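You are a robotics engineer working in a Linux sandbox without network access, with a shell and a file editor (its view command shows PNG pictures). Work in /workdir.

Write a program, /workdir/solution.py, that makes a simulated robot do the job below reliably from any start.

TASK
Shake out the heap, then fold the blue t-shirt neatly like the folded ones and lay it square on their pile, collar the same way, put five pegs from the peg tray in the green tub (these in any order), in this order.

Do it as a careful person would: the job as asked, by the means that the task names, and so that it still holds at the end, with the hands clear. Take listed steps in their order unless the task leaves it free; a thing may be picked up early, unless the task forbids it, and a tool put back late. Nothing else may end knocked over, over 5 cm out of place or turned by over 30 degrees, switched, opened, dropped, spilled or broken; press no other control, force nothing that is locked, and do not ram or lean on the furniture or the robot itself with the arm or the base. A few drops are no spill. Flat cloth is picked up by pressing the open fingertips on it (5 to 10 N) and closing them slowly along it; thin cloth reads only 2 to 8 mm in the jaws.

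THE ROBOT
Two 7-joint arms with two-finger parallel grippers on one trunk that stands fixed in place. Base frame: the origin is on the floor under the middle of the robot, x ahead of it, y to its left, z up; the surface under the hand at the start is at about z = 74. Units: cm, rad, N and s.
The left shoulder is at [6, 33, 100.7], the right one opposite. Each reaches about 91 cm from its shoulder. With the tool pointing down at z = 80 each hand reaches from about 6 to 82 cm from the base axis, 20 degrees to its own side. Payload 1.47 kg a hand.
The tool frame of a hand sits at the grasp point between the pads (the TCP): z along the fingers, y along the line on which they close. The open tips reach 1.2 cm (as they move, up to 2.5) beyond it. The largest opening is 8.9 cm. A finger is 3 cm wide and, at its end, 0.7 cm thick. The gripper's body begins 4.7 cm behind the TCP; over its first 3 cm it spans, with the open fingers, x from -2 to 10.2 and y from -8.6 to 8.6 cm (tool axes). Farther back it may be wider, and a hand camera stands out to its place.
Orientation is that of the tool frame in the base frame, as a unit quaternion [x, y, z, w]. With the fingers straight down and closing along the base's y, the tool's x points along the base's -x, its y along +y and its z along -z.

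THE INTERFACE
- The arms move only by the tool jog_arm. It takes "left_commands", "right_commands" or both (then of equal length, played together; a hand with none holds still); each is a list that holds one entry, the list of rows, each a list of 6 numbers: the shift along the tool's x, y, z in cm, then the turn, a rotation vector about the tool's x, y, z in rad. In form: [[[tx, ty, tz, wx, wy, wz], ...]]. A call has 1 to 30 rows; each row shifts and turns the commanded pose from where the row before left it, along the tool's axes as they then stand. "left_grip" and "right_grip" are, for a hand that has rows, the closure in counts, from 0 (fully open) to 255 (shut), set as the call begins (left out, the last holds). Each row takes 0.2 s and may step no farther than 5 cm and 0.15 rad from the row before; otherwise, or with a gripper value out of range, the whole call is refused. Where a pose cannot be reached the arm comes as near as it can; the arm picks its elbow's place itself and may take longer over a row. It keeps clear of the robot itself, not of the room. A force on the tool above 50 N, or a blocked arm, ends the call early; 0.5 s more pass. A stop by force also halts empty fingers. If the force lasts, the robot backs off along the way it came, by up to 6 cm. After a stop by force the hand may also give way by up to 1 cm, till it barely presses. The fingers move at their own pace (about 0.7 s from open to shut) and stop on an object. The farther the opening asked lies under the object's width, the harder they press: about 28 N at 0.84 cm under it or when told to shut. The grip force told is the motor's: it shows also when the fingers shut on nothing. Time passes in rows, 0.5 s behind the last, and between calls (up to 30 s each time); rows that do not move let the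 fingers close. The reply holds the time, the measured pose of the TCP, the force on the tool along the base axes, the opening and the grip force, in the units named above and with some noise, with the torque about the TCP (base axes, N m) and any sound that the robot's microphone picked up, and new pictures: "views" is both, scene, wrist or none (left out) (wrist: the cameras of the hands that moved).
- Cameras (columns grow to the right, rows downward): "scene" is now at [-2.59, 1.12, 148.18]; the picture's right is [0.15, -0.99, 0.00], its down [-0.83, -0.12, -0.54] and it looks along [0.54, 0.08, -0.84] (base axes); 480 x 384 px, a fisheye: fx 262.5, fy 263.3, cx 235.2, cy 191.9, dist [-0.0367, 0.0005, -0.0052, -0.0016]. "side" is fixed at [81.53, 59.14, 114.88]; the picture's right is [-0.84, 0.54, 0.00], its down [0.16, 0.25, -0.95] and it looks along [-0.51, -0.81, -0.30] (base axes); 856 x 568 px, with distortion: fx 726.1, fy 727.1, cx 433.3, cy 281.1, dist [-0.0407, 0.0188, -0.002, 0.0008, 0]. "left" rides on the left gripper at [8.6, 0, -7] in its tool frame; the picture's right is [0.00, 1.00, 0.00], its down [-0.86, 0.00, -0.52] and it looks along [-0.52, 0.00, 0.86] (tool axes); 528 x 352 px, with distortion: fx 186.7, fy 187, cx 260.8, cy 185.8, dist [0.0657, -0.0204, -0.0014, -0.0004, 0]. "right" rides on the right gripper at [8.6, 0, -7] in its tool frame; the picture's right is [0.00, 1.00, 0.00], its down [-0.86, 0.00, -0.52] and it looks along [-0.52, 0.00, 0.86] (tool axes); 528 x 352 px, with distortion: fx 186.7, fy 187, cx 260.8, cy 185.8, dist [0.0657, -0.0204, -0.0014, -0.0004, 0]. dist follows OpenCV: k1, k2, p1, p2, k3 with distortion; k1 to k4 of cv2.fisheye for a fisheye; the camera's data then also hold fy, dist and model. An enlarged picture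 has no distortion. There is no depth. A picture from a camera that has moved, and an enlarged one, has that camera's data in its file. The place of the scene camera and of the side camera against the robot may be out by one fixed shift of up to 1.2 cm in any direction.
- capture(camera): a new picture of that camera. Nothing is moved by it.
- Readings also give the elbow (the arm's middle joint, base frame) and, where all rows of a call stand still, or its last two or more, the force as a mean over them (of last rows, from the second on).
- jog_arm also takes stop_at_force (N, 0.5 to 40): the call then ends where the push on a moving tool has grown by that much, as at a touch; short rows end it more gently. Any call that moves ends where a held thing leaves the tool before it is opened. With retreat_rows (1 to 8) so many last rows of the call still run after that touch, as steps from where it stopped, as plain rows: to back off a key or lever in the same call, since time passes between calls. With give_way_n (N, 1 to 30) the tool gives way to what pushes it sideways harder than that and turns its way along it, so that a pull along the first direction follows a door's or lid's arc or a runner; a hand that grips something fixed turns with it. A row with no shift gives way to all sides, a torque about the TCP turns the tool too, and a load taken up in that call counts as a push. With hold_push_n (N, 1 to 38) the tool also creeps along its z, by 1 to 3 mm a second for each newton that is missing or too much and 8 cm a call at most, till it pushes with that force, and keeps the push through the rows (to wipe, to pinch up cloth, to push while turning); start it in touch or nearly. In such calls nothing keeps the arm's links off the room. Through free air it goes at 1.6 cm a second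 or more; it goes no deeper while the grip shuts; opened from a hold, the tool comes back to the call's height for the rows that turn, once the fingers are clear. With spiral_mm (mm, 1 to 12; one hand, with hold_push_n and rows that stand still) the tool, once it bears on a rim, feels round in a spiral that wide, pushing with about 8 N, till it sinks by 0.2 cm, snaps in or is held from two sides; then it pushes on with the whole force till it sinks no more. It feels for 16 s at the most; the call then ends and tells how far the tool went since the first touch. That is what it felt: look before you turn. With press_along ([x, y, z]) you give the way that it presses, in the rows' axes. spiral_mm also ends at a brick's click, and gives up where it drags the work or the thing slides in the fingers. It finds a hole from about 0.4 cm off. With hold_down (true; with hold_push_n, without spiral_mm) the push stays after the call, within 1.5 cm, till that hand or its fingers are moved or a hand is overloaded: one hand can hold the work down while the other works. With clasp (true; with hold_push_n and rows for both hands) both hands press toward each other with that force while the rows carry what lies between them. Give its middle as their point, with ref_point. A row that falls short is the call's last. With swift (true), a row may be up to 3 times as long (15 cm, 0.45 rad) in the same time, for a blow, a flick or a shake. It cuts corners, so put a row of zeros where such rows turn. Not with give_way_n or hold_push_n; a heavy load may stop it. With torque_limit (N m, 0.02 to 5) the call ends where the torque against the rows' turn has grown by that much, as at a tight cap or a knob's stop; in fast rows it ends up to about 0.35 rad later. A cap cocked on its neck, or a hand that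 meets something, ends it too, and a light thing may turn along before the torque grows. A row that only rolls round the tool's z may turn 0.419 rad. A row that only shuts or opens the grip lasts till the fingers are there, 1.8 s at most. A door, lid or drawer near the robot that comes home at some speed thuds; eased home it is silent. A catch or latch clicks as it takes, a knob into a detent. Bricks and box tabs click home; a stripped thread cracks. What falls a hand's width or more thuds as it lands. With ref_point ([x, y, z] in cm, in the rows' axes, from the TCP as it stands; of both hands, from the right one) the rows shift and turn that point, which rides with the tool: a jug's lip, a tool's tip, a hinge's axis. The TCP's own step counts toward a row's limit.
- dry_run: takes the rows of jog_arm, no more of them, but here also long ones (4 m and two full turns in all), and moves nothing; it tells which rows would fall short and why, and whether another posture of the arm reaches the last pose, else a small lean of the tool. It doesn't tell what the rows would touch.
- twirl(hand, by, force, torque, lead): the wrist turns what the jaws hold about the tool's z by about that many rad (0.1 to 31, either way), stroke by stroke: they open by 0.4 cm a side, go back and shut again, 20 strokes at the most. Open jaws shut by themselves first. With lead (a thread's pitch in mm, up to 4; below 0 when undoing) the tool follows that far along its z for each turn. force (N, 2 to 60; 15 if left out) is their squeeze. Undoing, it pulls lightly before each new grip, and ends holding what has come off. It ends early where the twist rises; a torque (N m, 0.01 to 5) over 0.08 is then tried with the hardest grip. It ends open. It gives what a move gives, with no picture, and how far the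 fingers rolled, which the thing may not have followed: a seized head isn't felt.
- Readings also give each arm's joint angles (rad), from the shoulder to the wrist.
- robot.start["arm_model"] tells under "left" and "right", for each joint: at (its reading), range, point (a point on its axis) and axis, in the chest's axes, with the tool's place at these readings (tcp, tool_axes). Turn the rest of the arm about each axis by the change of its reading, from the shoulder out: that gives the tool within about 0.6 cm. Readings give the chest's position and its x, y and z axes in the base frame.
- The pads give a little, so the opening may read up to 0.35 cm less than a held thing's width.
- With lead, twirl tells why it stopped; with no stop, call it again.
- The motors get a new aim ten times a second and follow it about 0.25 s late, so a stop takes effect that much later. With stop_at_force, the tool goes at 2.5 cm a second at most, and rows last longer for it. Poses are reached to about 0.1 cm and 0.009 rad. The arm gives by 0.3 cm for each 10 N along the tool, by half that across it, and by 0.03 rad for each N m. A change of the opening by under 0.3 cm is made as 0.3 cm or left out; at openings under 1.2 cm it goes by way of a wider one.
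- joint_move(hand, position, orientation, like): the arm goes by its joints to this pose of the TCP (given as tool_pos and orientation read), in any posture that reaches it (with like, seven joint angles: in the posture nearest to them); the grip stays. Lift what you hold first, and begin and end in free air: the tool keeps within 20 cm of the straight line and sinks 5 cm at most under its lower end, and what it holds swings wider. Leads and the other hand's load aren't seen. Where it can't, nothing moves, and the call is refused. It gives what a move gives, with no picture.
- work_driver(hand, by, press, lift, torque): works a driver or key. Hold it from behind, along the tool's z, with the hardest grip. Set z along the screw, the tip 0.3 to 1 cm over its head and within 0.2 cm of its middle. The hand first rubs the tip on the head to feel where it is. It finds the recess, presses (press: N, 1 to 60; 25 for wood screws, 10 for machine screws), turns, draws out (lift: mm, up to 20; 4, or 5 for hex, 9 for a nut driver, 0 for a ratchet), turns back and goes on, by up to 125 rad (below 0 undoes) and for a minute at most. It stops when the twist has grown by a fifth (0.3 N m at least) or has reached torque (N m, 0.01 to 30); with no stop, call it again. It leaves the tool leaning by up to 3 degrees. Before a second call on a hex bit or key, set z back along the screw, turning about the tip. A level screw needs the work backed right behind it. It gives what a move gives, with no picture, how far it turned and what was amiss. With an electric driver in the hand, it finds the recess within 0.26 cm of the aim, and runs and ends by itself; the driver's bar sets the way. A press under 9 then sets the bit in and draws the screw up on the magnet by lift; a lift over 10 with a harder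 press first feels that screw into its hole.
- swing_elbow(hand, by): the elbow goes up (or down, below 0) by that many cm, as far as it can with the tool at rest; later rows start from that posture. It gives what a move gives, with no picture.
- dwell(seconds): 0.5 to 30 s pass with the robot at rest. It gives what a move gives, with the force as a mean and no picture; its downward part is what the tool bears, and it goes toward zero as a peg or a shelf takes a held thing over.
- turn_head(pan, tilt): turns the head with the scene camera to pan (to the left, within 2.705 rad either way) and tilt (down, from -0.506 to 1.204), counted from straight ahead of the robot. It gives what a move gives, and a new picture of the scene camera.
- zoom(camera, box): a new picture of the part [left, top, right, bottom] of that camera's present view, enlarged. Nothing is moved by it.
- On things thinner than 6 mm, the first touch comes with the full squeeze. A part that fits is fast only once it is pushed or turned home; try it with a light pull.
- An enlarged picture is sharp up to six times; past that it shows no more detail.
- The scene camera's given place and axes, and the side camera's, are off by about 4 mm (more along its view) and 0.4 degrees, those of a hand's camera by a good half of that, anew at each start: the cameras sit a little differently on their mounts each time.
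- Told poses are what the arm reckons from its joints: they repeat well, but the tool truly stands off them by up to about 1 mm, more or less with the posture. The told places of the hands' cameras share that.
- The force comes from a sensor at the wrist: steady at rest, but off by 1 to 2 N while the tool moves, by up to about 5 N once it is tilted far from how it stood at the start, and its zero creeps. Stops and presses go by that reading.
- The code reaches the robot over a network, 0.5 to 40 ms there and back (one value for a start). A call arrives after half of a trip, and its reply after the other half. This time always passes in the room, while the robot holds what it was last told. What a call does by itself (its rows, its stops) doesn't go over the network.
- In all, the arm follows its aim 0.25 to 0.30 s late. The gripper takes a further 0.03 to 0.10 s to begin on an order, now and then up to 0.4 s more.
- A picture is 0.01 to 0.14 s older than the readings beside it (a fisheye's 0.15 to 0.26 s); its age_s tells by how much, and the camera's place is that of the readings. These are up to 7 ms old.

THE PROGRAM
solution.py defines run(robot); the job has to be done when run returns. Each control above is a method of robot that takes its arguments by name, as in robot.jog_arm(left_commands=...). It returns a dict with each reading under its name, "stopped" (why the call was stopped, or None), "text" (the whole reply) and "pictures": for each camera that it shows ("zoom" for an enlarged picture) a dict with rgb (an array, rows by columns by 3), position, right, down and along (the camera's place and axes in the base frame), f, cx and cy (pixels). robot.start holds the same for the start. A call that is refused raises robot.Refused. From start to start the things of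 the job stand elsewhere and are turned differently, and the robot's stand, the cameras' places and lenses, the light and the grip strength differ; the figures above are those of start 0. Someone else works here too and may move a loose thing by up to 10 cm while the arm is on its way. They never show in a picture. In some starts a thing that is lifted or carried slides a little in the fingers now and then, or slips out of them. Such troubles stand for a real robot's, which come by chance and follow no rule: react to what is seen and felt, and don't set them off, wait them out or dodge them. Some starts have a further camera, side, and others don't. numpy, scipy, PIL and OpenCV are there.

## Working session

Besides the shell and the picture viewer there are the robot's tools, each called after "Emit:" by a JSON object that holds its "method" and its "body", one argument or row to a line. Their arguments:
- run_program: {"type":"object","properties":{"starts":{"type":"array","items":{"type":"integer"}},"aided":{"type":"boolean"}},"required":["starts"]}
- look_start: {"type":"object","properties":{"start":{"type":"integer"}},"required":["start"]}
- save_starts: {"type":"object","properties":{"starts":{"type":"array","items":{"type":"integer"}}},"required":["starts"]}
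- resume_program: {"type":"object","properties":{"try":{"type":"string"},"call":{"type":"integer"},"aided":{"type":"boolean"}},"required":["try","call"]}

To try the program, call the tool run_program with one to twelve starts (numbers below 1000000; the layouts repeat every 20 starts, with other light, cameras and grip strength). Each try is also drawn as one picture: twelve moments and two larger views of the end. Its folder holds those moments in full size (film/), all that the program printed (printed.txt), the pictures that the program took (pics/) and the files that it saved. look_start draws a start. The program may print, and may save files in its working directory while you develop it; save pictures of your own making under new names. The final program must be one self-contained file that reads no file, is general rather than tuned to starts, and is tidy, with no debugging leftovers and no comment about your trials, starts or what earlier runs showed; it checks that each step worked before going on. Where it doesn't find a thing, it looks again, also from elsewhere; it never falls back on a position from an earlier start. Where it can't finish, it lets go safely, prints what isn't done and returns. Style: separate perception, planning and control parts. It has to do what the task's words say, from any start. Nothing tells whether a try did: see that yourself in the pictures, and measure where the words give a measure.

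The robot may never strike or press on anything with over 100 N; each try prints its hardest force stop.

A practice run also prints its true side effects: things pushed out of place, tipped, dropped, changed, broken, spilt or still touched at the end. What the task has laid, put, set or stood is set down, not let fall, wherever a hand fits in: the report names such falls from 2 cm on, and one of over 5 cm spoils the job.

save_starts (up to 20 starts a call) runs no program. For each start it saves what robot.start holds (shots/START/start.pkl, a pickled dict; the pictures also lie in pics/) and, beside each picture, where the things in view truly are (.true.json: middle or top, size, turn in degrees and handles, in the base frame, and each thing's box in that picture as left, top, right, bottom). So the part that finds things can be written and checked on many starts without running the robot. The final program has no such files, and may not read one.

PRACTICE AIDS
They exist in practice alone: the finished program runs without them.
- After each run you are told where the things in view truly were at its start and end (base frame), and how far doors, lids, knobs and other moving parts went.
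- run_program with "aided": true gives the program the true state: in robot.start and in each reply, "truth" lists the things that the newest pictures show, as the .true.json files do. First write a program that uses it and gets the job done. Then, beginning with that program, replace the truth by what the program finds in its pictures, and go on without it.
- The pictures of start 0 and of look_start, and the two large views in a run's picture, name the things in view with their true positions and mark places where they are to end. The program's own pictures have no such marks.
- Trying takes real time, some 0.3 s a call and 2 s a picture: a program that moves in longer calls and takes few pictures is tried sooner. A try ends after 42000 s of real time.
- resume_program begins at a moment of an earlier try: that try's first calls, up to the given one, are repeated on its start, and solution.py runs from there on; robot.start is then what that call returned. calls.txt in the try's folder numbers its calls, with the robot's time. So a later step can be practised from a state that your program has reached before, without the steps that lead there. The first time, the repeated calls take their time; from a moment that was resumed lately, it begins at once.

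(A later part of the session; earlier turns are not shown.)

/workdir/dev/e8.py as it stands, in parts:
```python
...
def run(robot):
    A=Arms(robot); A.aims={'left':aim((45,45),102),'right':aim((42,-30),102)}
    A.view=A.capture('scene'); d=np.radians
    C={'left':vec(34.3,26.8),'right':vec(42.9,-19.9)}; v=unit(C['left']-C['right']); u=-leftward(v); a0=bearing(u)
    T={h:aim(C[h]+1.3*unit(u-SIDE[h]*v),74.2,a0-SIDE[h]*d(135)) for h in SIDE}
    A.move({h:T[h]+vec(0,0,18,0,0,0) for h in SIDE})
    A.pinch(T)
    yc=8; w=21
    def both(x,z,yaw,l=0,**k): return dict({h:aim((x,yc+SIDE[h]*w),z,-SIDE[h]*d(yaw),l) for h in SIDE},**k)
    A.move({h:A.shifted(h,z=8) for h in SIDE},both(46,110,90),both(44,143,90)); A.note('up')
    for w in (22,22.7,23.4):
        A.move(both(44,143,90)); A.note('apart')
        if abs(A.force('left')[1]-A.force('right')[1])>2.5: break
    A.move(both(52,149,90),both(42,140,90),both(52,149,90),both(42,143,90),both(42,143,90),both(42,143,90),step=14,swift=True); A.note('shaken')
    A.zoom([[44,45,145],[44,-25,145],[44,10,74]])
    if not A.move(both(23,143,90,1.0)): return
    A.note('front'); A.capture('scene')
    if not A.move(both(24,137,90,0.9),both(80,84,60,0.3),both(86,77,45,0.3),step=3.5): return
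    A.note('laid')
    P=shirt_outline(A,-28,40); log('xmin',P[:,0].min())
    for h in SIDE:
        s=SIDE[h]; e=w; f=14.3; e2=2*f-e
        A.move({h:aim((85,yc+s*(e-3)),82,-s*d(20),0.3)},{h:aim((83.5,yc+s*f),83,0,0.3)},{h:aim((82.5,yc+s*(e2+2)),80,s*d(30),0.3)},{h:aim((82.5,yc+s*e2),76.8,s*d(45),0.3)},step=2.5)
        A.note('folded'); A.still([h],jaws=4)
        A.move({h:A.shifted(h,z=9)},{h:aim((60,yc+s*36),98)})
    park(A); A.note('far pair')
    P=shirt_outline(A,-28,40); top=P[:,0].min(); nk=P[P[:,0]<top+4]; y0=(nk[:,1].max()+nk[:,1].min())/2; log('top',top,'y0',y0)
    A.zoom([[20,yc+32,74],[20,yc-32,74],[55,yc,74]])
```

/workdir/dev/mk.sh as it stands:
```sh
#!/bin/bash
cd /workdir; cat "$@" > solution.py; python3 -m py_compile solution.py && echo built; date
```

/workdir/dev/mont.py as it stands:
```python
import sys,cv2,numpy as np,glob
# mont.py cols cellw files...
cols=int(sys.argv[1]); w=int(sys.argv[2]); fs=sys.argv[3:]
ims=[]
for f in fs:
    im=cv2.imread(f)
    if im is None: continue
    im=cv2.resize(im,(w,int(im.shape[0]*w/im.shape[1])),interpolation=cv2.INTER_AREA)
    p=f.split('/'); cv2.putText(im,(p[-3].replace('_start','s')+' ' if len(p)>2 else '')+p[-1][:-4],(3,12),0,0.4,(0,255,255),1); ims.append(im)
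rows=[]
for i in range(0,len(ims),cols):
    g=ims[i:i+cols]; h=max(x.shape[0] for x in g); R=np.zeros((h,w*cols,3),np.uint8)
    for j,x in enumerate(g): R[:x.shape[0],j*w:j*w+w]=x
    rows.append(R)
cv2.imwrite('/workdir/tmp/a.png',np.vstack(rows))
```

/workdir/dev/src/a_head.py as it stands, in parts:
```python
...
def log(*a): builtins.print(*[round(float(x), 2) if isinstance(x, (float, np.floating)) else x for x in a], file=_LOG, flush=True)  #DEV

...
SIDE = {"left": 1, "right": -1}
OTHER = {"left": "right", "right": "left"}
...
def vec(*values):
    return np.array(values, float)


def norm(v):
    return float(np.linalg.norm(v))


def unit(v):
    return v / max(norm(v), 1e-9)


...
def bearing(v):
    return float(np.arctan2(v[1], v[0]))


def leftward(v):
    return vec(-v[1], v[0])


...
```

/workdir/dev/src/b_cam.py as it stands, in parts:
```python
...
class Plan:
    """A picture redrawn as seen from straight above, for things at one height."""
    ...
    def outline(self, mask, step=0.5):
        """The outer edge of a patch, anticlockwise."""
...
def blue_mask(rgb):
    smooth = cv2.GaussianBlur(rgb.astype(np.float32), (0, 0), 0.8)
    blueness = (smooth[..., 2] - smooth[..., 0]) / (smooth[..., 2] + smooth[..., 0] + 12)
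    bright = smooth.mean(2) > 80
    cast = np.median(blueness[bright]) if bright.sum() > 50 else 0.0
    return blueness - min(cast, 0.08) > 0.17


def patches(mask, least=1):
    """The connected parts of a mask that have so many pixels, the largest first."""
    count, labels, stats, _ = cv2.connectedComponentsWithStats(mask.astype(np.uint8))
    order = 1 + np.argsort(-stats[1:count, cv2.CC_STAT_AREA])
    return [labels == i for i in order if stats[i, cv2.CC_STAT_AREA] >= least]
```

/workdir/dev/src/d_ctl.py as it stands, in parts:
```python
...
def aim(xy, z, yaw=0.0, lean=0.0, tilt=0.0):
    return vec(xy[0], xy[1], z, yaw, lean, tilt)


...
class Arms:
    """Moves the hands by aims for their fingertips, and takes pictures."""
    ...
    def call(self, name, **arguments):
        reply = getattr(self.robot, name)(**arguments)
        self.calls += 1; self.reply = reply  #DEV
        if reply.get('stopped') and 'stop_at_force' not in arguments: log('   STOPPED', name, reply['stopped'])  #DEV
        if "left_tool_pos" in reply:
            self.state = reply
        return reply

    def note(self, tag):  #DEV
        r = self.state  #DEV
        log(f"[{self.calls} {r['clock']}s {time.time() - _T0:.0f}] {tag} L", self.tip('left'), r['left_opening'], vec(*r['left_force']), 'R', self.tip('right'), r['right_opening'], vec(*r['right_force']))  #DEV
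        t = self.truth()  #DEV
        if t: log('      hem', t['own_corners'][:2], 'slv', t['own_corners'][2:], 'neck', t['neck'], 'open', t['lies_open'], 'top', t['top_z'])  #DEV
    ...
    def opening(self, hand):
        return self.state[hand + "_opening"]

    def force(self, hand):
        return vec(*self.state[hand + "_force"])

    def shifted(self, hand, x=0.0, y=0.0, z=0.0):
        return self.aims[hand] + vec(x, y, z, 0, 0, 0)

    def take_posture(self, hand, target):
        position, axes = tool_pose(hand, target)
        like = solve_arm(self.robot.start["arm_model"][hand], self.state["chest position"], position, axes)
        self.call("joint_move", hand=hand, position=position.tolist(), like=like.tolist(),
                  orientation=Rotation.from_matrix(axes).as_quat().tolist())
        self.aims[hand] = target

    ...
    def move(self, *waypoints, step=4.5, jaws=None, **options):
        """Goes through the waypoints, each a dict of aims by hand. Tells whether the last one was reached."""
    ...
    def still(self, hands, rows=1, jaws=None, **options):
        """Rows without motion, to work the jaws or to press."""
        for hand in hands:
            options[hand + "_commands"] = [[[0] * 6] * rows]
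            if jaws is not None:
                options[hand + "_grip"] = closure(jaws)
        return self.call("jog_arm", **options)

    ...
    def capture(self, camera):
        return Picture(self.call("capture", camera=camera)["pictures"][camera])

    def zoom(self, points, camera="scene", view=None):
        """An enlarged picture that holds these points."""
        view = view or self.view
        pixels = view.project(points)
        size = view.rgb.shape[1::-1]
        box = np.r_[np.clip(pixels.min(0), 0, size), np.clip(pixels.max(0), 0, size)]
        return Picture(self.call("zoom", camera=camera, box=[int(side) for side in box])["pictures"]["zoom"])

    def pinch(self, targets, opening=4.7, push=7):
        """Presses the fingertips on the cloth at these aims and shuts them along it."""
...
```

```bash
cd /workdir; cat runs/011_start13/log.txt | cut -c1-600; cat runs/011_start13/calls.txt | tail -14 | cut -c1-150; ls runs/011_start13/pics
```

```text
[4 121.5s 18] pressed L [35.5 25.9 73.9] 4.8 [ 0.3 -1.1  7.3] R [ 43.9 -18.8  75.1] 4.67 [ 4.1 -0.5  7.4]
      hem [[42.9, -19.9, 74.2], [34.4, 26.8, 74.6]] slv [[81.7, 41.5, 74.4], [79.4, -21.1, 74.1]] neck [75.7, 15.1, 74.2] open 0.72 top 79.7
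[5 128.1s 77] shut L [35.5 26.  74.2] 0.32 [0.  1.5 8.1] R [ 43.7 -18.7  74.2] 0.0 [-0.1 -1.1  6.8]
      hem [[41.4, -19.8, 74.1], [35.5, 26.1, 74.9]] slv [[81.7, 41.5, 74.4], [79.3, -21.0, 74.1]] neck [75.3, 15.5, 74.2] open 0.73 top 79.5
   STOPPED jog_arm stopped in row 2 (right hand): the arm was blocked (forearm on something outside); the commanded pose is now the measured one
[6 129.0s 84] up L [35.  26.  74.5] 0.32 [-0.8  0.1 -1.9] R [ 43.5 -18.6  74.4] 0.0 [ 0.   0.4 -0.2]
      hem [[41.2, -19.9, 74.2], [35.0, 26.1, 75.2]] slv [[81.7, 41.5, 74.4], [79.3, -20.9, 74.1]] neck [75.2, 15.5, 74.2] open 0.74 top 79.4
   STOPPED jog_arm stopped in row 2 (right hand): the arm was blocked; the commanded pose is now the measured one
[7 129.8s 91] apart L [35.5 25.9 75.7] 0.32 [1.2 0.1 0.7] R [ 43.5 -18.2  75.5] 0.0 [-0.3  0.2  0. ]
      hem [[40.9, -20.0, 74.2], [35.4, 26.0, 76.3]] slv [[81.7, 41.5, 74.4], [79.3, -20.8, 74.1]] neck [75.0, 15.7, 74.2] open 0.74 top 79.3
   STOPPED jog_arm stopped in row 2 (right hand): the arm was blocked; the commanded pose is now the measured one
[8 130.7s 98] apart L [35.  26.1 76.1] 0.32 [-0.6  0.2 -0.6] R [ 43.4 -18.2  76. ] 0.0 [-0.2  0.2 -0.2]
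      hem [[40.7, -19.8, 74.2], [35.0, 26.2, 76.8]] slv [[81.7, 41.5, 74.4], [79.3, -20.8, 74.1]] neck [75.0, 15.7, 74.2] open 0.74 top 79.2
[9 135.4s 132] apart L [ 44.1  31.  143. ] 0.35 [-0.1  0.4 -1.4] R [ 44.3 -15.6 142.9] 0.0 [-0.6 -0.4  0.1]
      hem [[40.2, 40.3, 100.8], [43.6, 31.1, 143.5]] slv [[47.9, 38.8, 90.1], [55.6, 12.8, 74.4]] neck [39.4, 39.4, 75.2] open 0.12 top 144.6
[10 137.8s 149] shaken L [ 42.1  31.5 142.9] 0.32 [ 0.2  0.3 -1.2] R [ 42.  -15.4 143. ] 0.0 [-0.4  0.   0.4]
      hem [[28.9, 30.5, 100.6], [41.7, 31.6, 143.4]] slv [[43.2, 39.9, 89.8], [59.3, 20.5, 74.3]] neck [38.7, 38.1, 75.2] open 0.12 top 144.6
   SHORT [('left', array([ 23. ,  31.4, 143. ,  -1.6,   1. ,   0. ]), array([ 24.9,  31.4, 143. ]), [0.785, -0.949, 0.045, 1.569, -0.529, 1.747, -1.058]), ('right', array([ 23. , -15.4, 143. ,   1.6,   1. ,   0. ]), array([ 25.4, -15.3, 142.9]), [-1.382, 0.848, 3.061, 1.534, -0.742, 1.754, -0.295])] ['right hand out of reach, approached as far as the arm can: row 6 (row 6: joint 3 at its end (1 is at the shoulder); short by 0.6 cm and 0.035 rad)', "left joints allow a turn about the tool's z of: [2.269, -5.236]", "right joints allow a turn about the tool's z of: [3.316, -2.793]", 'hardest pres
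54 113.1 s jog_arm
55 113.2 s zoom
56 113.2 s capture
57 118.6 s jog_arm
58 120.2 s jog_arm
59 121.5 s jog_arm
60 128.1 s jog_arm
61 129.0 s jog_arm
62 129.8 s jog_arm
63 130.7 s jog_arm
64 135.4 s jog_arm
65 137.8 s jog_arm
66 137.8 s zoom
67 139.8 s jog_arm
074_zoom.json
074_zoom.png
075_scene.json
075_scene.png
088_zoom.json
088_zoom.png
```

View /workdir/runs/011_start13/film.png

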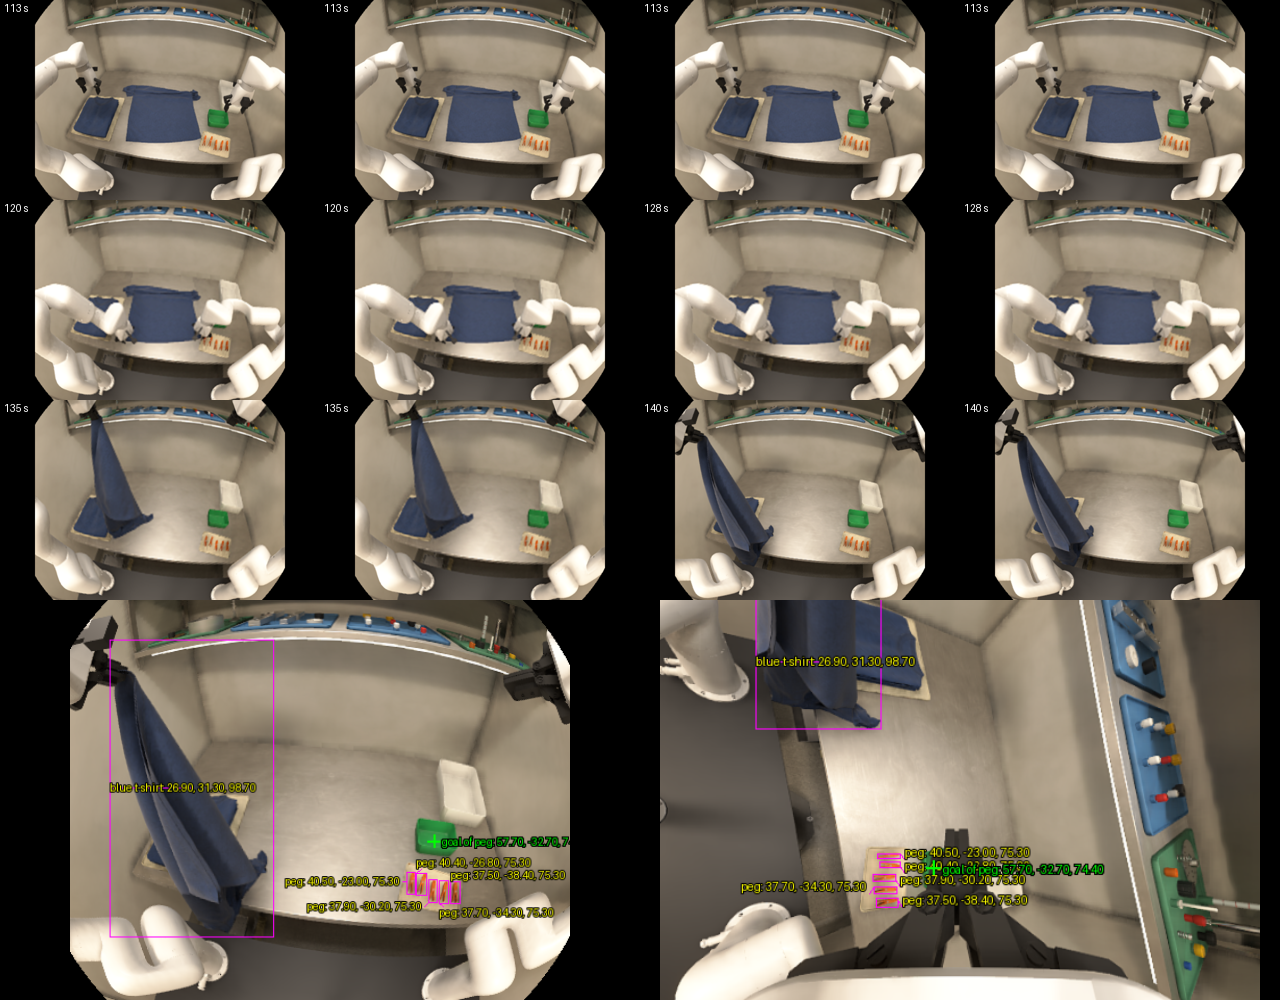

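```bash
cd /workdir; cat > dev/e9.py <<'E'
def run(robot):
    A=Arms(robot); d=np.radians; yc=8
    def J(tag):
        log(f'{tag:14s}',A.state['clock'],*[x for h in SIDE for x in (h[0],np.array2string(vec(*A.state[h+'_joint angles']),precision=2),vec(*A.state[h+'_elbow']))])
    def both(x,w,z,yaw,l=0,**k): return dict({h:aim((x,yc+SIDE[h]*w),z,-SIDE[h]*d(yaw),l) for h in SIDE},**k)
    def home():
        for h in SIDE: A.take_posture(h,aim((42,42 if h=='left' else -30),105))
    J('start')
    home(); J('home')
    A.still(['left','right'],10); J('still')
    for yaw in (45,90,135,90,0,-45,-90,-135,-90,0):
        A.move(both(38,23,93,yaw)); J(f'yaw {yaw}')
    home(); J('home')
    for x,w,z,yaw,l in [(46,22,110,0,0),(44,22,143,0,0),(23,22,143,0,1.0),(23,22,143,0,0),(24,22,137,0,0),(50,22,112,0,0),(84,22,93,0,0),(84,14,93,0,0),(30,14,93,0,0),(44,22,143,45,0),(23,22,143,45,0.6),(84,22,93,45,0),(38,22,93,0,0)]:
        A.move(both(x,w,z,yaw,l)); J(f'{x},{w},{z},{yaw},{l}')
    home(); J('home')
    for h in SIDE:
        for t in [aim((46,yc),130),aim((46,yc),168),aim((46,yc+22*SIDE[h]),146),aim((46,yc+22*SIDE[h]),110),aim((40,yc-22*SIDE[h]),93),aim((42,42 if h=='left' else -30),105)]:
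            A.move({h:t}); J(f'{h[0]} {t[:3]}')
    A.move(both(38,23,93,90)); J('yaw 90')
    for h in SIDE: A.call('swing_elbow',hand=h,by=20); J('swing'); log(A.state['text'].split('\n')[0])
    A.move(both(38,23,96,90)); J('after')
    A.move(both(44,23,130,90)); J('after')
    log(A.state['text'])
E
dev/mk.sh dev/src/a_head.py dev/src/b_cam.py dev/src/d_ctl.py dev/e9.py
```

```text
built
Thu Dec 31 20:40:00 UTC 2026
```

Emit:
{"method": "run_program", "body": {
  "starts": [13]
}}

```text
start 13: the program ran to its end; ended at 125 s after 47 calls; force stops 0; side effects: none; picture: runs/012_start13/film.png
truly, at the start (base frame, cm): blue t-shirt middle [54.7, 9.7, 78.4], its own corners (two of the hem, then the upper outer ends) [[45.2, 8.8, 74.5], [55.7, 11.5, 74.2], [46.7, -3.0, 75.1], [47.7, 15.7, 74.1]], the middle of its top edge [65.6, 6.5, 74.5], 12% lying open; peg middle [40.9, -22.3, 75.3], turned 77.0 degrees; tub top [57.7, -32.7, 74.4], turned -94.0 degrees; peg middle [38.1, -29.9, 75.3], turned 78.0 degrees; peg middle [37.7, -38.0, 75.3], turned 80.0 degrees; peg middle [37.9, -34.0, 75.3], turned 71.0 degrees; peg middle [40.7, -26.4, 75.3], turned 70.0 degrees; peg tray middle [38.9, -30.1, 74.6], turned 75.0 degrees; green tub middle [57.7, -32.7, 77.0], turned -94.0 degrees
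truly, at the end (base frame, cm): blue t-shirt middle [54.7, 9.7, 78.4], its own corners (two of the hem, then the upper outer ends) [[45.2, 8.8, 74.5], [55.7, 11.5, 74.2], [46.7, -3.0, 75.1], [47.7, 15.7, 74.1]], the middle of its top edge [65.6, 6.5, 74.5], 12% lying open; peg middle [40.9, -22.3, 75.3], turned 77.0 degrees; tub top [57.7, -32.7, 74.4], turned -94.0 degrees; peg middle [38.1, -29.9, 75.3], turned 78.0 degrees; peg middle [37.7, -38.0, 75.3], turned 80.0 degrees; peg middle [37.9, -34.0, 75.3], turned 71.0 degrees; peg middle [40.7, -26.4, 75.3], turned 70.0 degrees
```

```bash
cd /workdir; cut -c1-330 runs/012_start13/log.txt
```

```text
start          0.0 l [ 0.51  0.16  0.2   1.49 -0.03  1.5  -2.43] [ 14.   27.3 128.8] r [-1.15 -0.39  0.53  1.95  0.19  1.53  2.47] [  5.6 -25.5 129.5]
home           6.8 l [-0.12 -0.37 -0.1   2.1  -0.04  1.41 -0.21] [  0.3  32.9 129.9] r [ 0.02 -0.4   0.04  2.13  0.02  1.41  0.07] [ -0.6 -32.9 129.7]
still          9.3 l [-0.12 -0.37 -0.1   2.1  -0.04  1.41 -0.21] [  0.3  32.9 129.9] r [ 0.02 -0.4   0.05  2.13  0.02  1.41  0.07] [ -0.6 -32.9 129.7]
yaw 45         11.9 l [ 0.12 -0.51 -0.05  2.55 -0.03  1.1  -0.7 ] [ -3.6  34.4 128.8] r [ 0.3  -0.34  0.2   2.41  0.07  1.07 -0.33] [  1.1 -33.4 130.1]
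yaw 90         13.7 l [ 0.27 -0.51 -0.19  2.54 -0.1   1.1  -1.42] [ -3.1  36.5 128.8] r [ 0.41 -0.33  0.09  2.41  0.04  1.06 -1.1 ] [  1.6 -34.4 130.1]
yaw 135        15.4 l [ 0.46 -0.54 -0.35  2.54 -0.2   1.12 -2.12] [ -2.8  39.3 128.4] r [ 0.52 -0.33 -0.01  2.41 -0.    1.06 -1.84] [  2.  -35.3 130.1]
yaw 90         17.2 l [ 0.3  -0.51 -0.21  2.54 -0.11  1.1  -1.4 ] [ -3.2  37.  128.7] r [ 0.41 -0.34  0.09  2.41  0.04  1.06 -1.09] [  1.5 -34.4 130.1]
yaw 0          20.2 l [-0.01 -0.51  0.06  2.55  0.04  1.1   0.03] [ -3.6  32.6 128.9] r [ 0.18 -0.34  0.3   2.4   0.11  1.07  0.42] [  0.8 -32.4 130. ]
yaw -45        21.9 l [-0.16 -0.52  0.2   2.55  0.11  1.1   0.75] [ -3.7  30.4 128.7] r [ 0.07 -0.37  0.41  2.41  0.17  1.07  1.16] [ -0.2 -31.3 129.8]
yaw -90        23.8 l [-0.32 -0.53  0.34  2.54  0.19  1.12  1.46] [ -3.4  28.1 128.5] r [-0.07 -0.39  0.53  2.4   0.22  1.08  1.9 ] [ -0.7 -29.9 129.5]
yaw -135       25.6 l [-0.48 -0.57  0.48  2.54  0.27  1.14  2.17] [ -3.4  25.5 127.9] r [-0.21 -0.42  0.65  2.4   0.28  1.1   2.63] [ -1.4 -28.2 129.1]
yaw -90        27.3 l [-0.31 -0.54  0.33  2.55  0.19  1.11  1.47] [ -3.7  28.2 128.4] r [-0.06 -0.39  0.53  2.41  0.21  1.08  1.9 ] [ -0.7 -30.  129.5]
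yaw 0          30.3 l [ 0.01 -0.51  0.05  2.55  0.03  1.09  0.04] [ -3.6  32.8 128.9] r [ 0.19 -0.34  0.29  2.41  0.11  1.07  0.42] [  0.6 -32.5 130. ]
home           32.9 l [-0.09 -0.37 -0.13  2.09 -0.04  1.41 -0.2 ] [  0.3  33.2 129.9] r [ 0.05 -0.39  0.03  2.12  0.01  1.42  0.07] [ -0.4 -33.2 129.8]
46,22,110,0,0  34.5 l [ 0.01 -0.24  0.05  1.84  0.01  1.54  0.07] [  4.   32.8 130.4] r [ 0.16 -0.11  0.26  1.7   0.02  1.54  0.43] [  7.6 -31.4 130.4]
44,22,143,0,0  37.6 l [ 0.01 -0.14  0.05  0.83  0.01  1.88  0.07] [  7.2  32.7 130.4] r [ 0.15 -0.08  0.25  0.82  0.06  1.78  0.44] [  8.6 -31.3 130.3]
23,22,143,0,1.0 40.4 l [ 0.03 -1.08 -0.02  1.71  0.12  1.53  0.08] [-17.4  33.8 119.1] r [ 0.22 -0.96  0.04  1.73  0.52  1.46  0.45] [-14.5 -37.4 121.9]
23,22,143,0,0  42.7 l [ 0.05 -0.43  0.01  0.82  0.07  2.3   0.12] [ -1.4  33.3 129.5] r [ 0.22 -0.33  0.2   0.82  0.31  2.18  0.66] [  1.3 -33.  130.1]
24,22,137,0,0  44.3 l [ 0.04 -0.26  0.05  0.81  0.04  2.53  0.12] [  3.5  32.8 130.4] r [ 0.21 -0.19  0.36  0.81  0.15  2.35  0.69] [  4.9 -31.3 130.4]
50,22,112,0,0  47.4 l [ 0.03 -0.09  0.03  1.62  0.    1.61  0.06] [  8.7  32.7 130.3] r [ 0.14  0.05  0.28  1.47 -0.02  1.63  0.42] [ 12.2 -30.7 129.7]
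84,22,93,0,0   49.8 l [ 0.03  0.92  0.02  0.82 -0.02  1.04  0.05] [ 32.5  32.2 114.3] r [ 0.16  0.97  0.19  0.78 -0.18  0.97  0.3 ] [ 32.6 -27.8 113. ]
84,14,93,0,0   51.7 l [ 0.13  0.93  0.02  0.83 -0.02  1.    0.15] [ 32.4  29.5 114. ] r [ 0.26  0.99  0.18  0.81 -0.2   0.83  0.41] [ 32.2 -25.2 112.4]
30,14,93,0,0   56.0 l [ 0.27 -0.75  0.13  2.69  0.09  1.19  0.33] [ -9.8  36.7 125.7] r [ 0.39 -0.39  0.42  2.43  0.17  1.08  0.69] [ -0.9 -33.5 129.7]
44,22,143,45,0 60.4 l [ 0.28 -0.13 -0.15  0.82 -0.04  1.88 -0.69] [  7.4  33.4 130.4] r [ 0.28 -0.09  0.15  0.84  0.04  1.77 -0.34] [  8.3 -31.5 130.3]
23,22,143,45,0.6 61.9 l [ 0.28 -0.65  0.01  1.15 -0.07  2.05 -0.55] [ -7.   36.7 127.2] r [ 0.34 -0.53  0.1   1.14  0.3   1.95 -0.15] [ -3.8 -35.9 128.7]
84,22,93,45,0  66.9 l [ 0.13  0.93 -0.2   0.81  0.18  1.07 -0.81] [ 32.4  30.6 114.2] r [ 0.2   0.95  0.09  0.8  -0.08  0.96 -0.52] [ 32.2 -27.2 113.6]
38,22,93,0,0   71.1 l [ 0.38 -0.52 -0.26  2.55 -0.15  1.1   0.21] [ -2.9  38.  128.7] r [ 0.38 -0.31  0.14  2.4   0.04  1.06  0.5 ] [  2.  -33.8 130.2]
home           74.5 l [-0.09 -0.37 -0.13  2.09 -0.05  1.41 -0.2 ] [  0.3  33.2 129.9] r [ 0.03 -0.4   0.04  2.12  0.02  1.42  0.07] [ -0.5 -33.  129.8]
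l [ 46.   8. 130.] 77.4 l [ 0.28  0.14  0.36  0.84 -0.07  1.92  0.59] [ 14.2  28.8 129. ] r [ 0.03 -0.4   0.04  2.12  0.02  1.42  0.07] [ -0.5 -33.  129.8]
l [ 46.   8. 168.] 81.7 l [ 0.2  -0.09  0.29  0.81  0.09  0.87  0.53] [  8.1  31.  130.3] r [ 0.03 -0.4   0.04  2.12  0.02  1.42  0.07] [ -0.5 -33.  129.8]
l [ 46.  30. 146.] 85.3 l [ 0.06 -0.15  0.01  0.84  0.01  1.75  0.07] [  6.9  32.9 130.5] r [ 0.03 -0.4   0.04  2.12  0.02  1.42  0.07] [ -0.5 -33.  129.8]
l [ 46.  30. 110.] 88.6 l [ 0.06 -0.24  0.02  1.84  0.    1.55  0.07] [  4.1  33.  130.4] r [ 0.03 -0.4   0.04  2.12  0.02  1.42  0.07] [ -0.5 -33.  129.8]
l [ 40. -14.  93.] 92.1 l [ 0.55  0.42  0.49  1.57 -0.21  1.2   1.07] [ 18.6  22.4 125.5] r [ 0.03 -0.4   0.04  2.12  0.02  1.42  0.07] [ -0.5 -33.  129.8]
l [ 42.  42. 105.] 96.1 l [-0.02 -0.38 -0.18  2.1  -0.07  1.41 -0.18] [ -0.   33.8 129.8] r [ 0.03 -0.4   0.04  2.12  0.02  1.42  0.07] [ -0.5 -33.  129.8]
r [ 46.   8. 130.] 99.1 l [-0.02 -0.38 -0.18  2.1  -0.07  1.41 -0.18] [ -0.   33.8 129.8] r [ 0.5   0.29  0.48  0.78 -0.19  1.66  0.87] [ 16.1 -24.8 127.5]
r [ 46.   8. 168.] 102.2 l [-0.02 -0.38 -0.18  2.1  -0.07  1.41 -0.18] [ -0.   33.8 129.8] r [ 0.42  0.12  0.45  0.84 -0.14  0.44  0.86] [ 12.5 -27.6 129.3]
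r [ 46. -14. 146.] 105.6 l [-0.02 -0.38 -0.18  2.1  -0.07  1.41 -0.18] [ -0.   33.8 129.8] r [ 0.18 -0.08  0.22  0.82  0.04  1.66  0.43] [  8.4 -31.4 130.3]
r [ 46. -14. 110.] 108.6 l [-0.02 -0.38 -0.18  2.1  -0.07  1.41 -0.18] [ -0.   33.8 129.8] r [ 0.19 -0.11  0.24  1.7   0.03  1.55  0.42] [  7.7 -31.4 130.4]
r [40. 30. 93.] 111.4 l [-0.02 -0.38 -0.18  2.1  -0.07  1.41 -0.18] [ -0.   33.8 129.8] r [ 0.91  0.92  0.4   0.79 -0.33  1.36  1.19] [ 20.5 -11.1 114.7]
r [ 42. -30. 105.] 115.6 l [-0.02 -0.38 -0.18  2.1  -0.07  1.41 -0.18] [ -0.   33.8 129.8] r [ 0.07 -0.39  0.01  2.12  0.    1.42  0.08] [ -0.4 -33.4 129.8]
yaw 90         119.9 l [ 0.34 -0.52 -0.25  2.54 -0.14  1.11 -1.38] [ -3.1  37.6 128.7] r [ 0.47 -0.33  0.04  2.41  0.01  1.06 -1.07] [  1.7 -34.9 130.1]
swing          120.8 l [ 0.34 -0.52 -0.25  2.54 -0.14  1.11 -1.38] [ -3.1  37.6 128.7] r [ 0.47 -0.33  0.04  2.41  0.01  1.06 -1.07] [  1.7 -34.9 130.1]
clock: 120.8
swing          121.7 l [ 0.34 -0.52 -0.25  2.54 -0.14  1.11 -1.38] [ -3.1  37.6 128.7] r [ 0.47 -0.33  0.04  2.41  0.01  1.06 -1.07] [  1.8 -34.9 130.1]
clock: 121.7
after          122.4 l [ 0.34 -0.55 -0.24  2.48 -0.13  1.2  -1.39] [ -3.8  37.8 128.4] r [ 0.47 -0.36  0.04  2.35  0.02  1.15 -1.07] [  1.  -35.3 130. ]
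after          125.5 l [ 0.31  0.09 -0.31  0.8   0.04  2.22 -1.55] [ 13.8  32.2 129.4] r [ 0.43  0.12  0.02  0.8  -0.    2.1  -1.12] [ 13.9 -29.3 129.2]
clock: 125.5
left_tool_pos: [43.87, 31.16, 132.61]
left_orientation: [-0.705, 0.709, -0.014, 0.009]
left_force: [0.0, 0.3, 0.0]
left_wrist_torque: [-0.04, 0.01, 0.0]
left_opening: 8.88
left_grasp_force: 0.1
left_joint angles: [0.309, 0.094, -0.314, 0.798, 0.044, 2.222, -1.552]
left_elbow: [13.81, 32.21, 129.4]
right_tool_pos: [43.75, -15.03, 132.5]
right_orientation: [0.707, 0.705, 0.057, 0.02]
right_force: [-0.1, 0.1, 0.0]
right_wrist_torque: [-0.03, -0.02, 0.0]
right_opening: 8.88
right_grasp_force: 0.0
right_joint angles: [0.431, 0.12, 0.016, 0.799, -0.002, 2.1, -1.122]
right_elbow: [13.9, -29.31, 129.19]
left joints allow a turn about the tool's z of: [1.396, -4.538]
right joints allow a turn about the tool's z of: [4.189, -1.92]
chest position: [-0.01, 0.0, 100.7]
chest axes: [[1.0, 0.0, 0.0], [0.0, 1.0, 0.0], [0.0, 0.0, 1.0]]
head pan, tilt: [-0.166, 0.744]
```

```bash
cd /workdir
python3 - <<'E'
s=open('/workdir/dev/e8.py').read()
s=s.replace("    A.view=A.capture('scene')","    for h in SIDE: A.take_posture(h,A.aims[h])\n    A.view=A.capture('scene')")
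s=s.replace("    A.move({h:T[h]+vec","    T['right']=aim(C['right']+2.4*v+1.0*u,74.2,a0+d(90))\n    A.move({h:T[h]+vec")
s=s.replace("    yc=8; w=21","    if min(A.opening(h) for h in SIDE)<0.1: return\n    yc=8; w=21")
s=s.replace("both(23,143,90,1.0)","both(23,143,90)").replace("both(24,137,90,0.9)","both(24,137,90)")
open('/workdir/dev/e8.py','w').write(s)
E
dev/mk.sh dev/src/a_head.py dev/src/b_cam.py dev/src/d_ctl.py dev/e8.py
```

```text
built
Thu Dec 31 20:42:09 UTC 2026
```

Emit:
{"method": "resume_program", "body": {
  "try": "006_start13",
  "call": 55,
  "aided": true
}}

```text
start 13: the program ran to its end; ended at 167 s after 25 calls; force stops 0; side effects: none; picture: runs/013_start13/film.png
truly, at the start (base frame, cm): blue t-shirt middle [54.7, 9.7, 78.4], its own corners (two of the hem, then the upper outer ends) [[45.2, 8.8, 74.5], [55.7, 11.5, 74.2], [46.7, -3.0, 75.1], [47.7, 15.7, 74.1]], the middle of its top edge [65.6, 6.5, 74.5], 12% lying open; peg middle [40.9, -22.3, 75.3], turned 77.0 degrees; tub top [57.7, -32.7, 74.4], turned -94.0 degrees; peg middle [38.1, -29.9, 75.3], turned 78.0 degrees; peg middle [37.7, -38.0, 75.3], turned 80.0 degrees; peg middle [37.9, -34.0, 75.3], turned 71.0 degrees; peg middle [40.7, -26.4, 75.3], turned 70.0 degrees; peg tray middle [38.9, -30.1, 74.6], turned 75.0 degrees; green tub middle [57.7, -32.7, 77.0], turned -94.0 degrees
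truly, at the end (base frame, cm): blue t-shirt middle [54.9, 6.3, 74.6], its own corners (two of the hem, then the upper outer ends) [[82.0, 5.4, 74.6], [83.4, 10.5, 74.6], [36.4, 37.2, 76.2], [36.6, -14.3, 75.9]], the middle of its top edge [24.9, 4.6, 73.8], 76% lying open; peg middle [40.9, -22.3, 75.3], turned 77.0 degrees; tub top [57.7, -32.7, 74.4], turned -94.0 degrees; peg middle [38.1, -29.9, 75.3], turned 78.0 degrees; peg middle [37.7, -38.0, 75.3], turned 80.0 degrees; peg middle [37.9, -34.0, 75.3], turned 71.0 degrees; peg middle [40.7, -26.4, 75.3], turned 70.0 degrees; folded t-shirt middle [50.1, 54.3, 77.4], turned -88.0 degrees; peg tray middle [38.9, -30.1, 74.6], turned 75.0 degrees; folded t-shirt middle [51.2, 54.8, 75.4], turned -88.0 degrees; linen tray middle [50.5, 54.4, 74.6], turned -88.0 degrees; green tub middle [57.7, -32.7, 77.0], turned -94.0 degrees
```

```bash
cd /workdir; cut -c1-330 runs/013_start13/log.txt; python3 dev/mont.py 3 530 $(ls runs/013_start13/pics/*.png | tail -n 6)
```

```text
[6 125.9s 24] pressed L [35.5 26.  73.9] 4.77 [-0.2 -0.9  5.8] R [ 43.7 -17.2  74. ] 4.77 [ 0.3 -0.5  5.6]
      hem [[42.6, -20.0, 74.2], [34.4, 26.8, 74.6]] slv [[81.7, 41.5, 74.4], [79.4, -21.1, 74.1]] neck [75.7, 15.1, 74.2] open 0.72 top 79.7
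[7 129.1s 59] shut L [35.6 26.  74.2] 0.32 [0.9 0.1 6.3] R [ 43.7 -17.2  74.2] 0.35 [-0.7  0.9  7.6]
      hem [[43.9, -19.7, 75.1], [35.5, 26.0, 74.8]] slv [[81.7, 41.5, 74.4], [79.4, -21.0, 74.1]] neck [75.4, 15.3, 74.2] open 0.72 top 79.5
[8 134.7s 117] up L [ 44.3  28.9 142.5] 0.32 [ 0.3 -0.1 -1. ] R [ 44.4 -12.7 142.5] 0.35 [-0.5  0.  -0.5]
      hem [[44.0, -15.3, 142.5], [43.9, 28.8, 143.0]] slv [[43.4, 32.1, 88.6], [45.4, -15.5, 88.6]] neck [44.7, 8.4, 78.8] open 0.1 top 144.8
[9 136.1s 130] apart L [ 43.9  30.  143. ] 0.32 [ 0.1 -0.6 -0.8] R [ 44. -14. 143.] 0.35 [-0.7  0.6 -0.5]
      hem [[43.6, -16.5, 143.1], [43.5, 30.0, 143.5]] slv [[42.6, 32.1, 89.3], [44.8, -15.8, 89.2]] neck [43.9, 8.0, 79.7] open 0.09 top 145.3
[10 136.8s 137] apart L [ 44.   30.7 143. ] 0.32 [ 0.3 -2.  -0.8] R [ 44.1 -14.7 143. ] 0.35 [-0.6  1.7 -0.6]
      hem [[43.6, -17.3, 143.1], [43.7, 30.6, 143.5]] slv [[42.9, 32.0, 89.3], [45.8, -15.7, 89.1]] neck [44.0, 7.8, 80.0] open 0.09 top 145.3
[11 139.2s 158] shaken L [ 42.   30.7 143.1] 0.32 [-0.4 -1.9 -0.5] R [ 41.9 -14.7 143. ] 0.35 [-0.8  1.5 -0.3]
      hem [[41.5, -17.3, 143.1], [41.6, 30.6, 143.5]] slv [[39.0, 31.8, 89.3], [40.5, -14.9, 88.9]] neck [41.5, 7.3, 79.9] open 0.08 top 145.3
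[13 140.8s 173] front L [ 23.1  30.6 143. ] 0.32 [ 0.4 -2.2 -0.9] R [ 23.1 -14.6 142.9] 0.35 [ 0.1  1.7 -0.9]
      hem [[22.9, -17.2, 142.9], [22.7, 30.6, 143.5]] slv [[16.8, 32.4, 89.3], [17.5, -15.2, 89.0]] neck [18.6, 7.0, 79.8] open 0.12 top 145.5
[15 147.6s 243] laid L [85.9 30.5 77. ] 0.32 [ 0.  -1.5 -0.1] R [ 85.9 -14.4  77.2] 0.35 [-0.7  1.4  0.3]
      hem [[84.0, -16.0, 77.1], [85.8, 30.4, 77.7]] slv [[35.8, 37.1, 76.1], [36.3, -14.1, 75.9]] neck [24.8, 4.5, 73.8] open 0.87 top 79.9
xmin 21.72
[17 151.6s 295] folded L [82.4 13.9 76.8] 0.32 [-0.2  0.5  0.3] R [ 85.9 -14.5  77.1] 0.32 [-0.4  0.   0.1]
      hem [[84.0, -16.1, 77.1], [82.6, 14.2, 77.5]] slv [[36.4, 37.2, 76.2], [36.3, -14.1, 75.9]] neck [24.9, 4.6, 73.8] open 0.81 top 79.9
[20 160.7s 412] folded L [60.2 43.9 98.2] 4.0 [ 0.1  0.  -0.2] R [82.5  2.1 76.8] 0.32 [-0.5 -0.5  0.3]
      hem [[80.7, 3.6, 77.2], [83.4, 10.5, 74.6]] slv [[36.4, 37.2, 76.2], [36.6, -14.3, 75.9]] neck [24.9, 4.6, 73.8] open 0.75 top 79.2
[23 166.9s 449] far pair L [ 41.9  48.  102. ] 4.0 [-0.1  0.4 -0.1] R [ 42.  -32.  102.1] 4.03 [-0.2  0.1  0.3]
      hem [[82.0, 5.4, 74.6], [83.4, 10.5, 74.6]] slv [[36.4, 37.2, 76.2], [36.6, -14.3, 75.9]] neck [24.9, 4.6, 73.8] open 0.76 top 78.1
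top 21.92 y0 7.63
```

View /workdir/tmp/a.png

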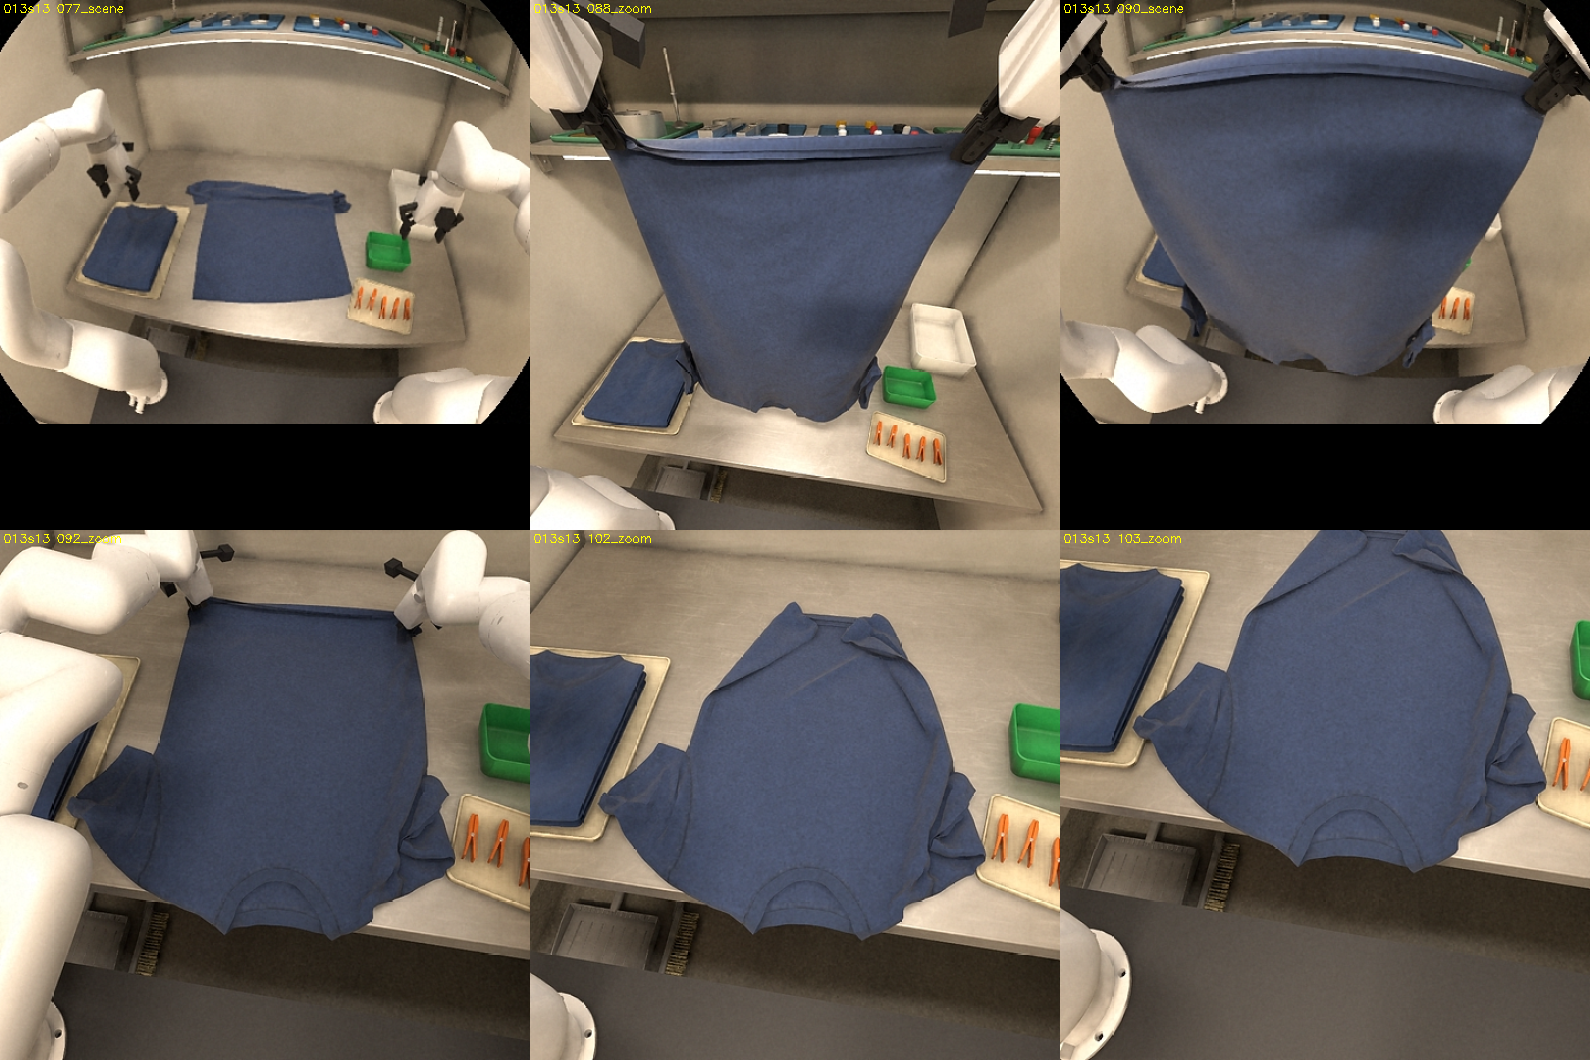

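```bash
cd /workdir; cat > dev/e10.py <<'E'
def shirt_outline(A,y0=-28,y1=40,z=74.6):
    pic=A.zoom([[20,y1,74],[20,y0,74],[95,(y0+y1)/2,74]]); pl=Plan(pic,z,(12,100,y0,y1)); m=patches(blue_mask(pl.rgb))[0]
    return pl.outline(m)
def park(A):
    A.move({h:A.shifted(h,z=max(0,88-A.aims[h][2])) for h in SIDE},{'left':aim((42,48),102),'right':aim((42,-32),102)})
def neck(P):
    H=np.sort(cv2.convexHull(P.astype(np.float32),returnPoints=False)[:,0]); best=None
    for i,j in zip(H,np.roll(H,-1)):
        e=P[j]-P[i]; L=norm(e); n=leftward(e/L)
        if 10<L<18 and n[0]>0.85 and (best is None or P[i,0]+P[j,0]<best[0]): best=(P[i,0]+P[j,0],(P[i]+P[j])/2,n)
    return best[1]
def frame(P):
    o=neck(P); far=P[P[:,0]>P[:,0].max()-25]; far=far[far[:,0]<P[:,0].max()-7]
    mid=(far[:,1].max()+far[:,1].min())/2; c=(far[far[:,1]>mid].mean(0)+far[far[:,1]<mid].mean(0))/2
    return o,unit(c-o)
def edge(Q,s,u0,w=1.5):
    m=np.abs(Q[:,0]-u0)<w; return s*np.max(s*Q[m,1])
def run(robot):
    A=Arms(robot); d=np.radians; yc=8
    A.aims={h:aim((86,yc+SIDE[h]*22.7),77,-SIDE[h]*d(45),0.3) for h in SIDE}
    A.view=A.capture('scene')
    A.move({h:aim((88.5,yc+SIDE[h]*22.5),75.8,-SIDE[h]*d(45),0.3) for h in SIDE},step=2)
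    A.still(SIDE,jaws=4); park(A); A.note('laid')
    P=shirt_outline(A); o,u=frame(P); v=leftward(u); Q=np.c_[(P-o)@u,(P-o)@v]; log('frame',o,u,Q.min(0),Q.max(0))
    T={}
    for h,s in SIDE.items():
        B=Q[(Q[:,0]>9)&(Q[:,0]<22)]; q=B[np.argmax(s*B[:,1])]; log(h,q)
        T[h]=aim(o+u*(q[0]+1)+v*(q[1]-s*3.5),74.2,0)
    A.move({h:T[h]+vec(0,0,14,0,0,0) for h in SIDE}); A.pinch(T,opening=4)
    A.move({h:A.shifted(h,z=4) for h in SIDE},step=2)
    for k in range(12):
        A.move({h:A.shifted(h,y=SIDE[h]*0.8) for h in SIDE}); A.note('stretch')
        if A.force('right')[1]-A.force('left')[1]>3: break
    A.zoom([[20,40,74],[20,-28,74],[60,8,74]])
    A.move({h:A.shifted(h,y=-SIDE[h]*0.5,z=-2) for h in SIDE}); A.still(SIDE,jaws=4); park(A); A.note('stretched')
    P=shirt_outline(A); o,u=frame(P); v=leftward(u); a0=bearing(u)
    for h in ('right','left'):
        s=SIDE[h]; g=OTHER[h]
        Q=np.c_[(P-o)@u,(P-o)@v]; L=Q[:,0].max(); log('frame',o,u,Q.min(0),Q.max(0))
        f=14.3
        if h=='left': f=28.6+np.mean([edge(Q,-1,x) for x in (12,20,30,40,50)]); log('f',f,[edge(Q,-1,x) for x in (6,12,20,30,40,50,58)])
        uf=L-5; vf=s*edge(Q,s,uf)-1.0
        sh=Q[(s*Q[:,1]>23)&(s*Q[:,1]<25)]; i=np.argmin(sh[:,0]); un=sh[i,0]+0.9; vn=s*sh[i,1]-0.5; log('far',uf,vf,'near',un,vn)
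        W=lambda a,b:o+u*a+v*s*b
        T={h:aim(W(uf,vf),74.2,a0),g:aim(W(un,vn),74.2,a0+s*d(54),0.5)}
        A.move({h:T[h]+vec(0,0,16,0,0,0),g:aim(W(un,0),92,a0+s*d(54),0.5)})
        A.pinch(T,opening=4)
        rf=vf-2.0-f; rn=vn-1.2-f
        def at(t,hgt,**k): return dict({h:aim(W(uf,f+rf*t),74.5+hgt*rf+1.5*(t<0),a0),g:aim(W(un,f+rn*t),74.5+hgt*rn+1.5*(t<0),a0+s*d(54)*t,0.5)},**k)
        A.move(at(0.75,0.45),at(0,0.9),at(-0.6,0.5),at(-1,0.1),step=2.2); A.note('folded')
        A.zoom([[20,40,74],[20,-28,74],[95,8,74]])
        A.still(SIDE,jaws=4); park(A); A.note('side '+h)
        P=shirt_outline(A)
    o=neck(P); Q=np.c_[(P-o)@u,(P-o)@v]; L=Q[:,0].max(); log('strip',L,[(round(edge(Q,-1,x),1),round(edge(Q,1,x),1)) for x in (6,12,20,30,40,50,58)])
E
dev/mk.sh dev/src/a_head.py dev/src/b_cam.py dev/src/d_ctl.py dev/e10.py; grep -n "" runs/013_start13/calls.txt | sed -n 66,76p
```

```text
built
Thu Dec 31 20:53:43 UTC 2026
66:66 139.2 s jog_arm
67:67 139.2 s zoom
68:68 140.8 s jog_arm
69:69 140.9 s capture
70:70 147.6 s jog_arm
71:71 147.6 s zoom
72:72 151.6 s jog_arm
73:73 152.8 s jog_arm
74:74 156.5 s jog_arm
75:75 160.7 s jog_arm
76:76 161.8 s jog_arm
```

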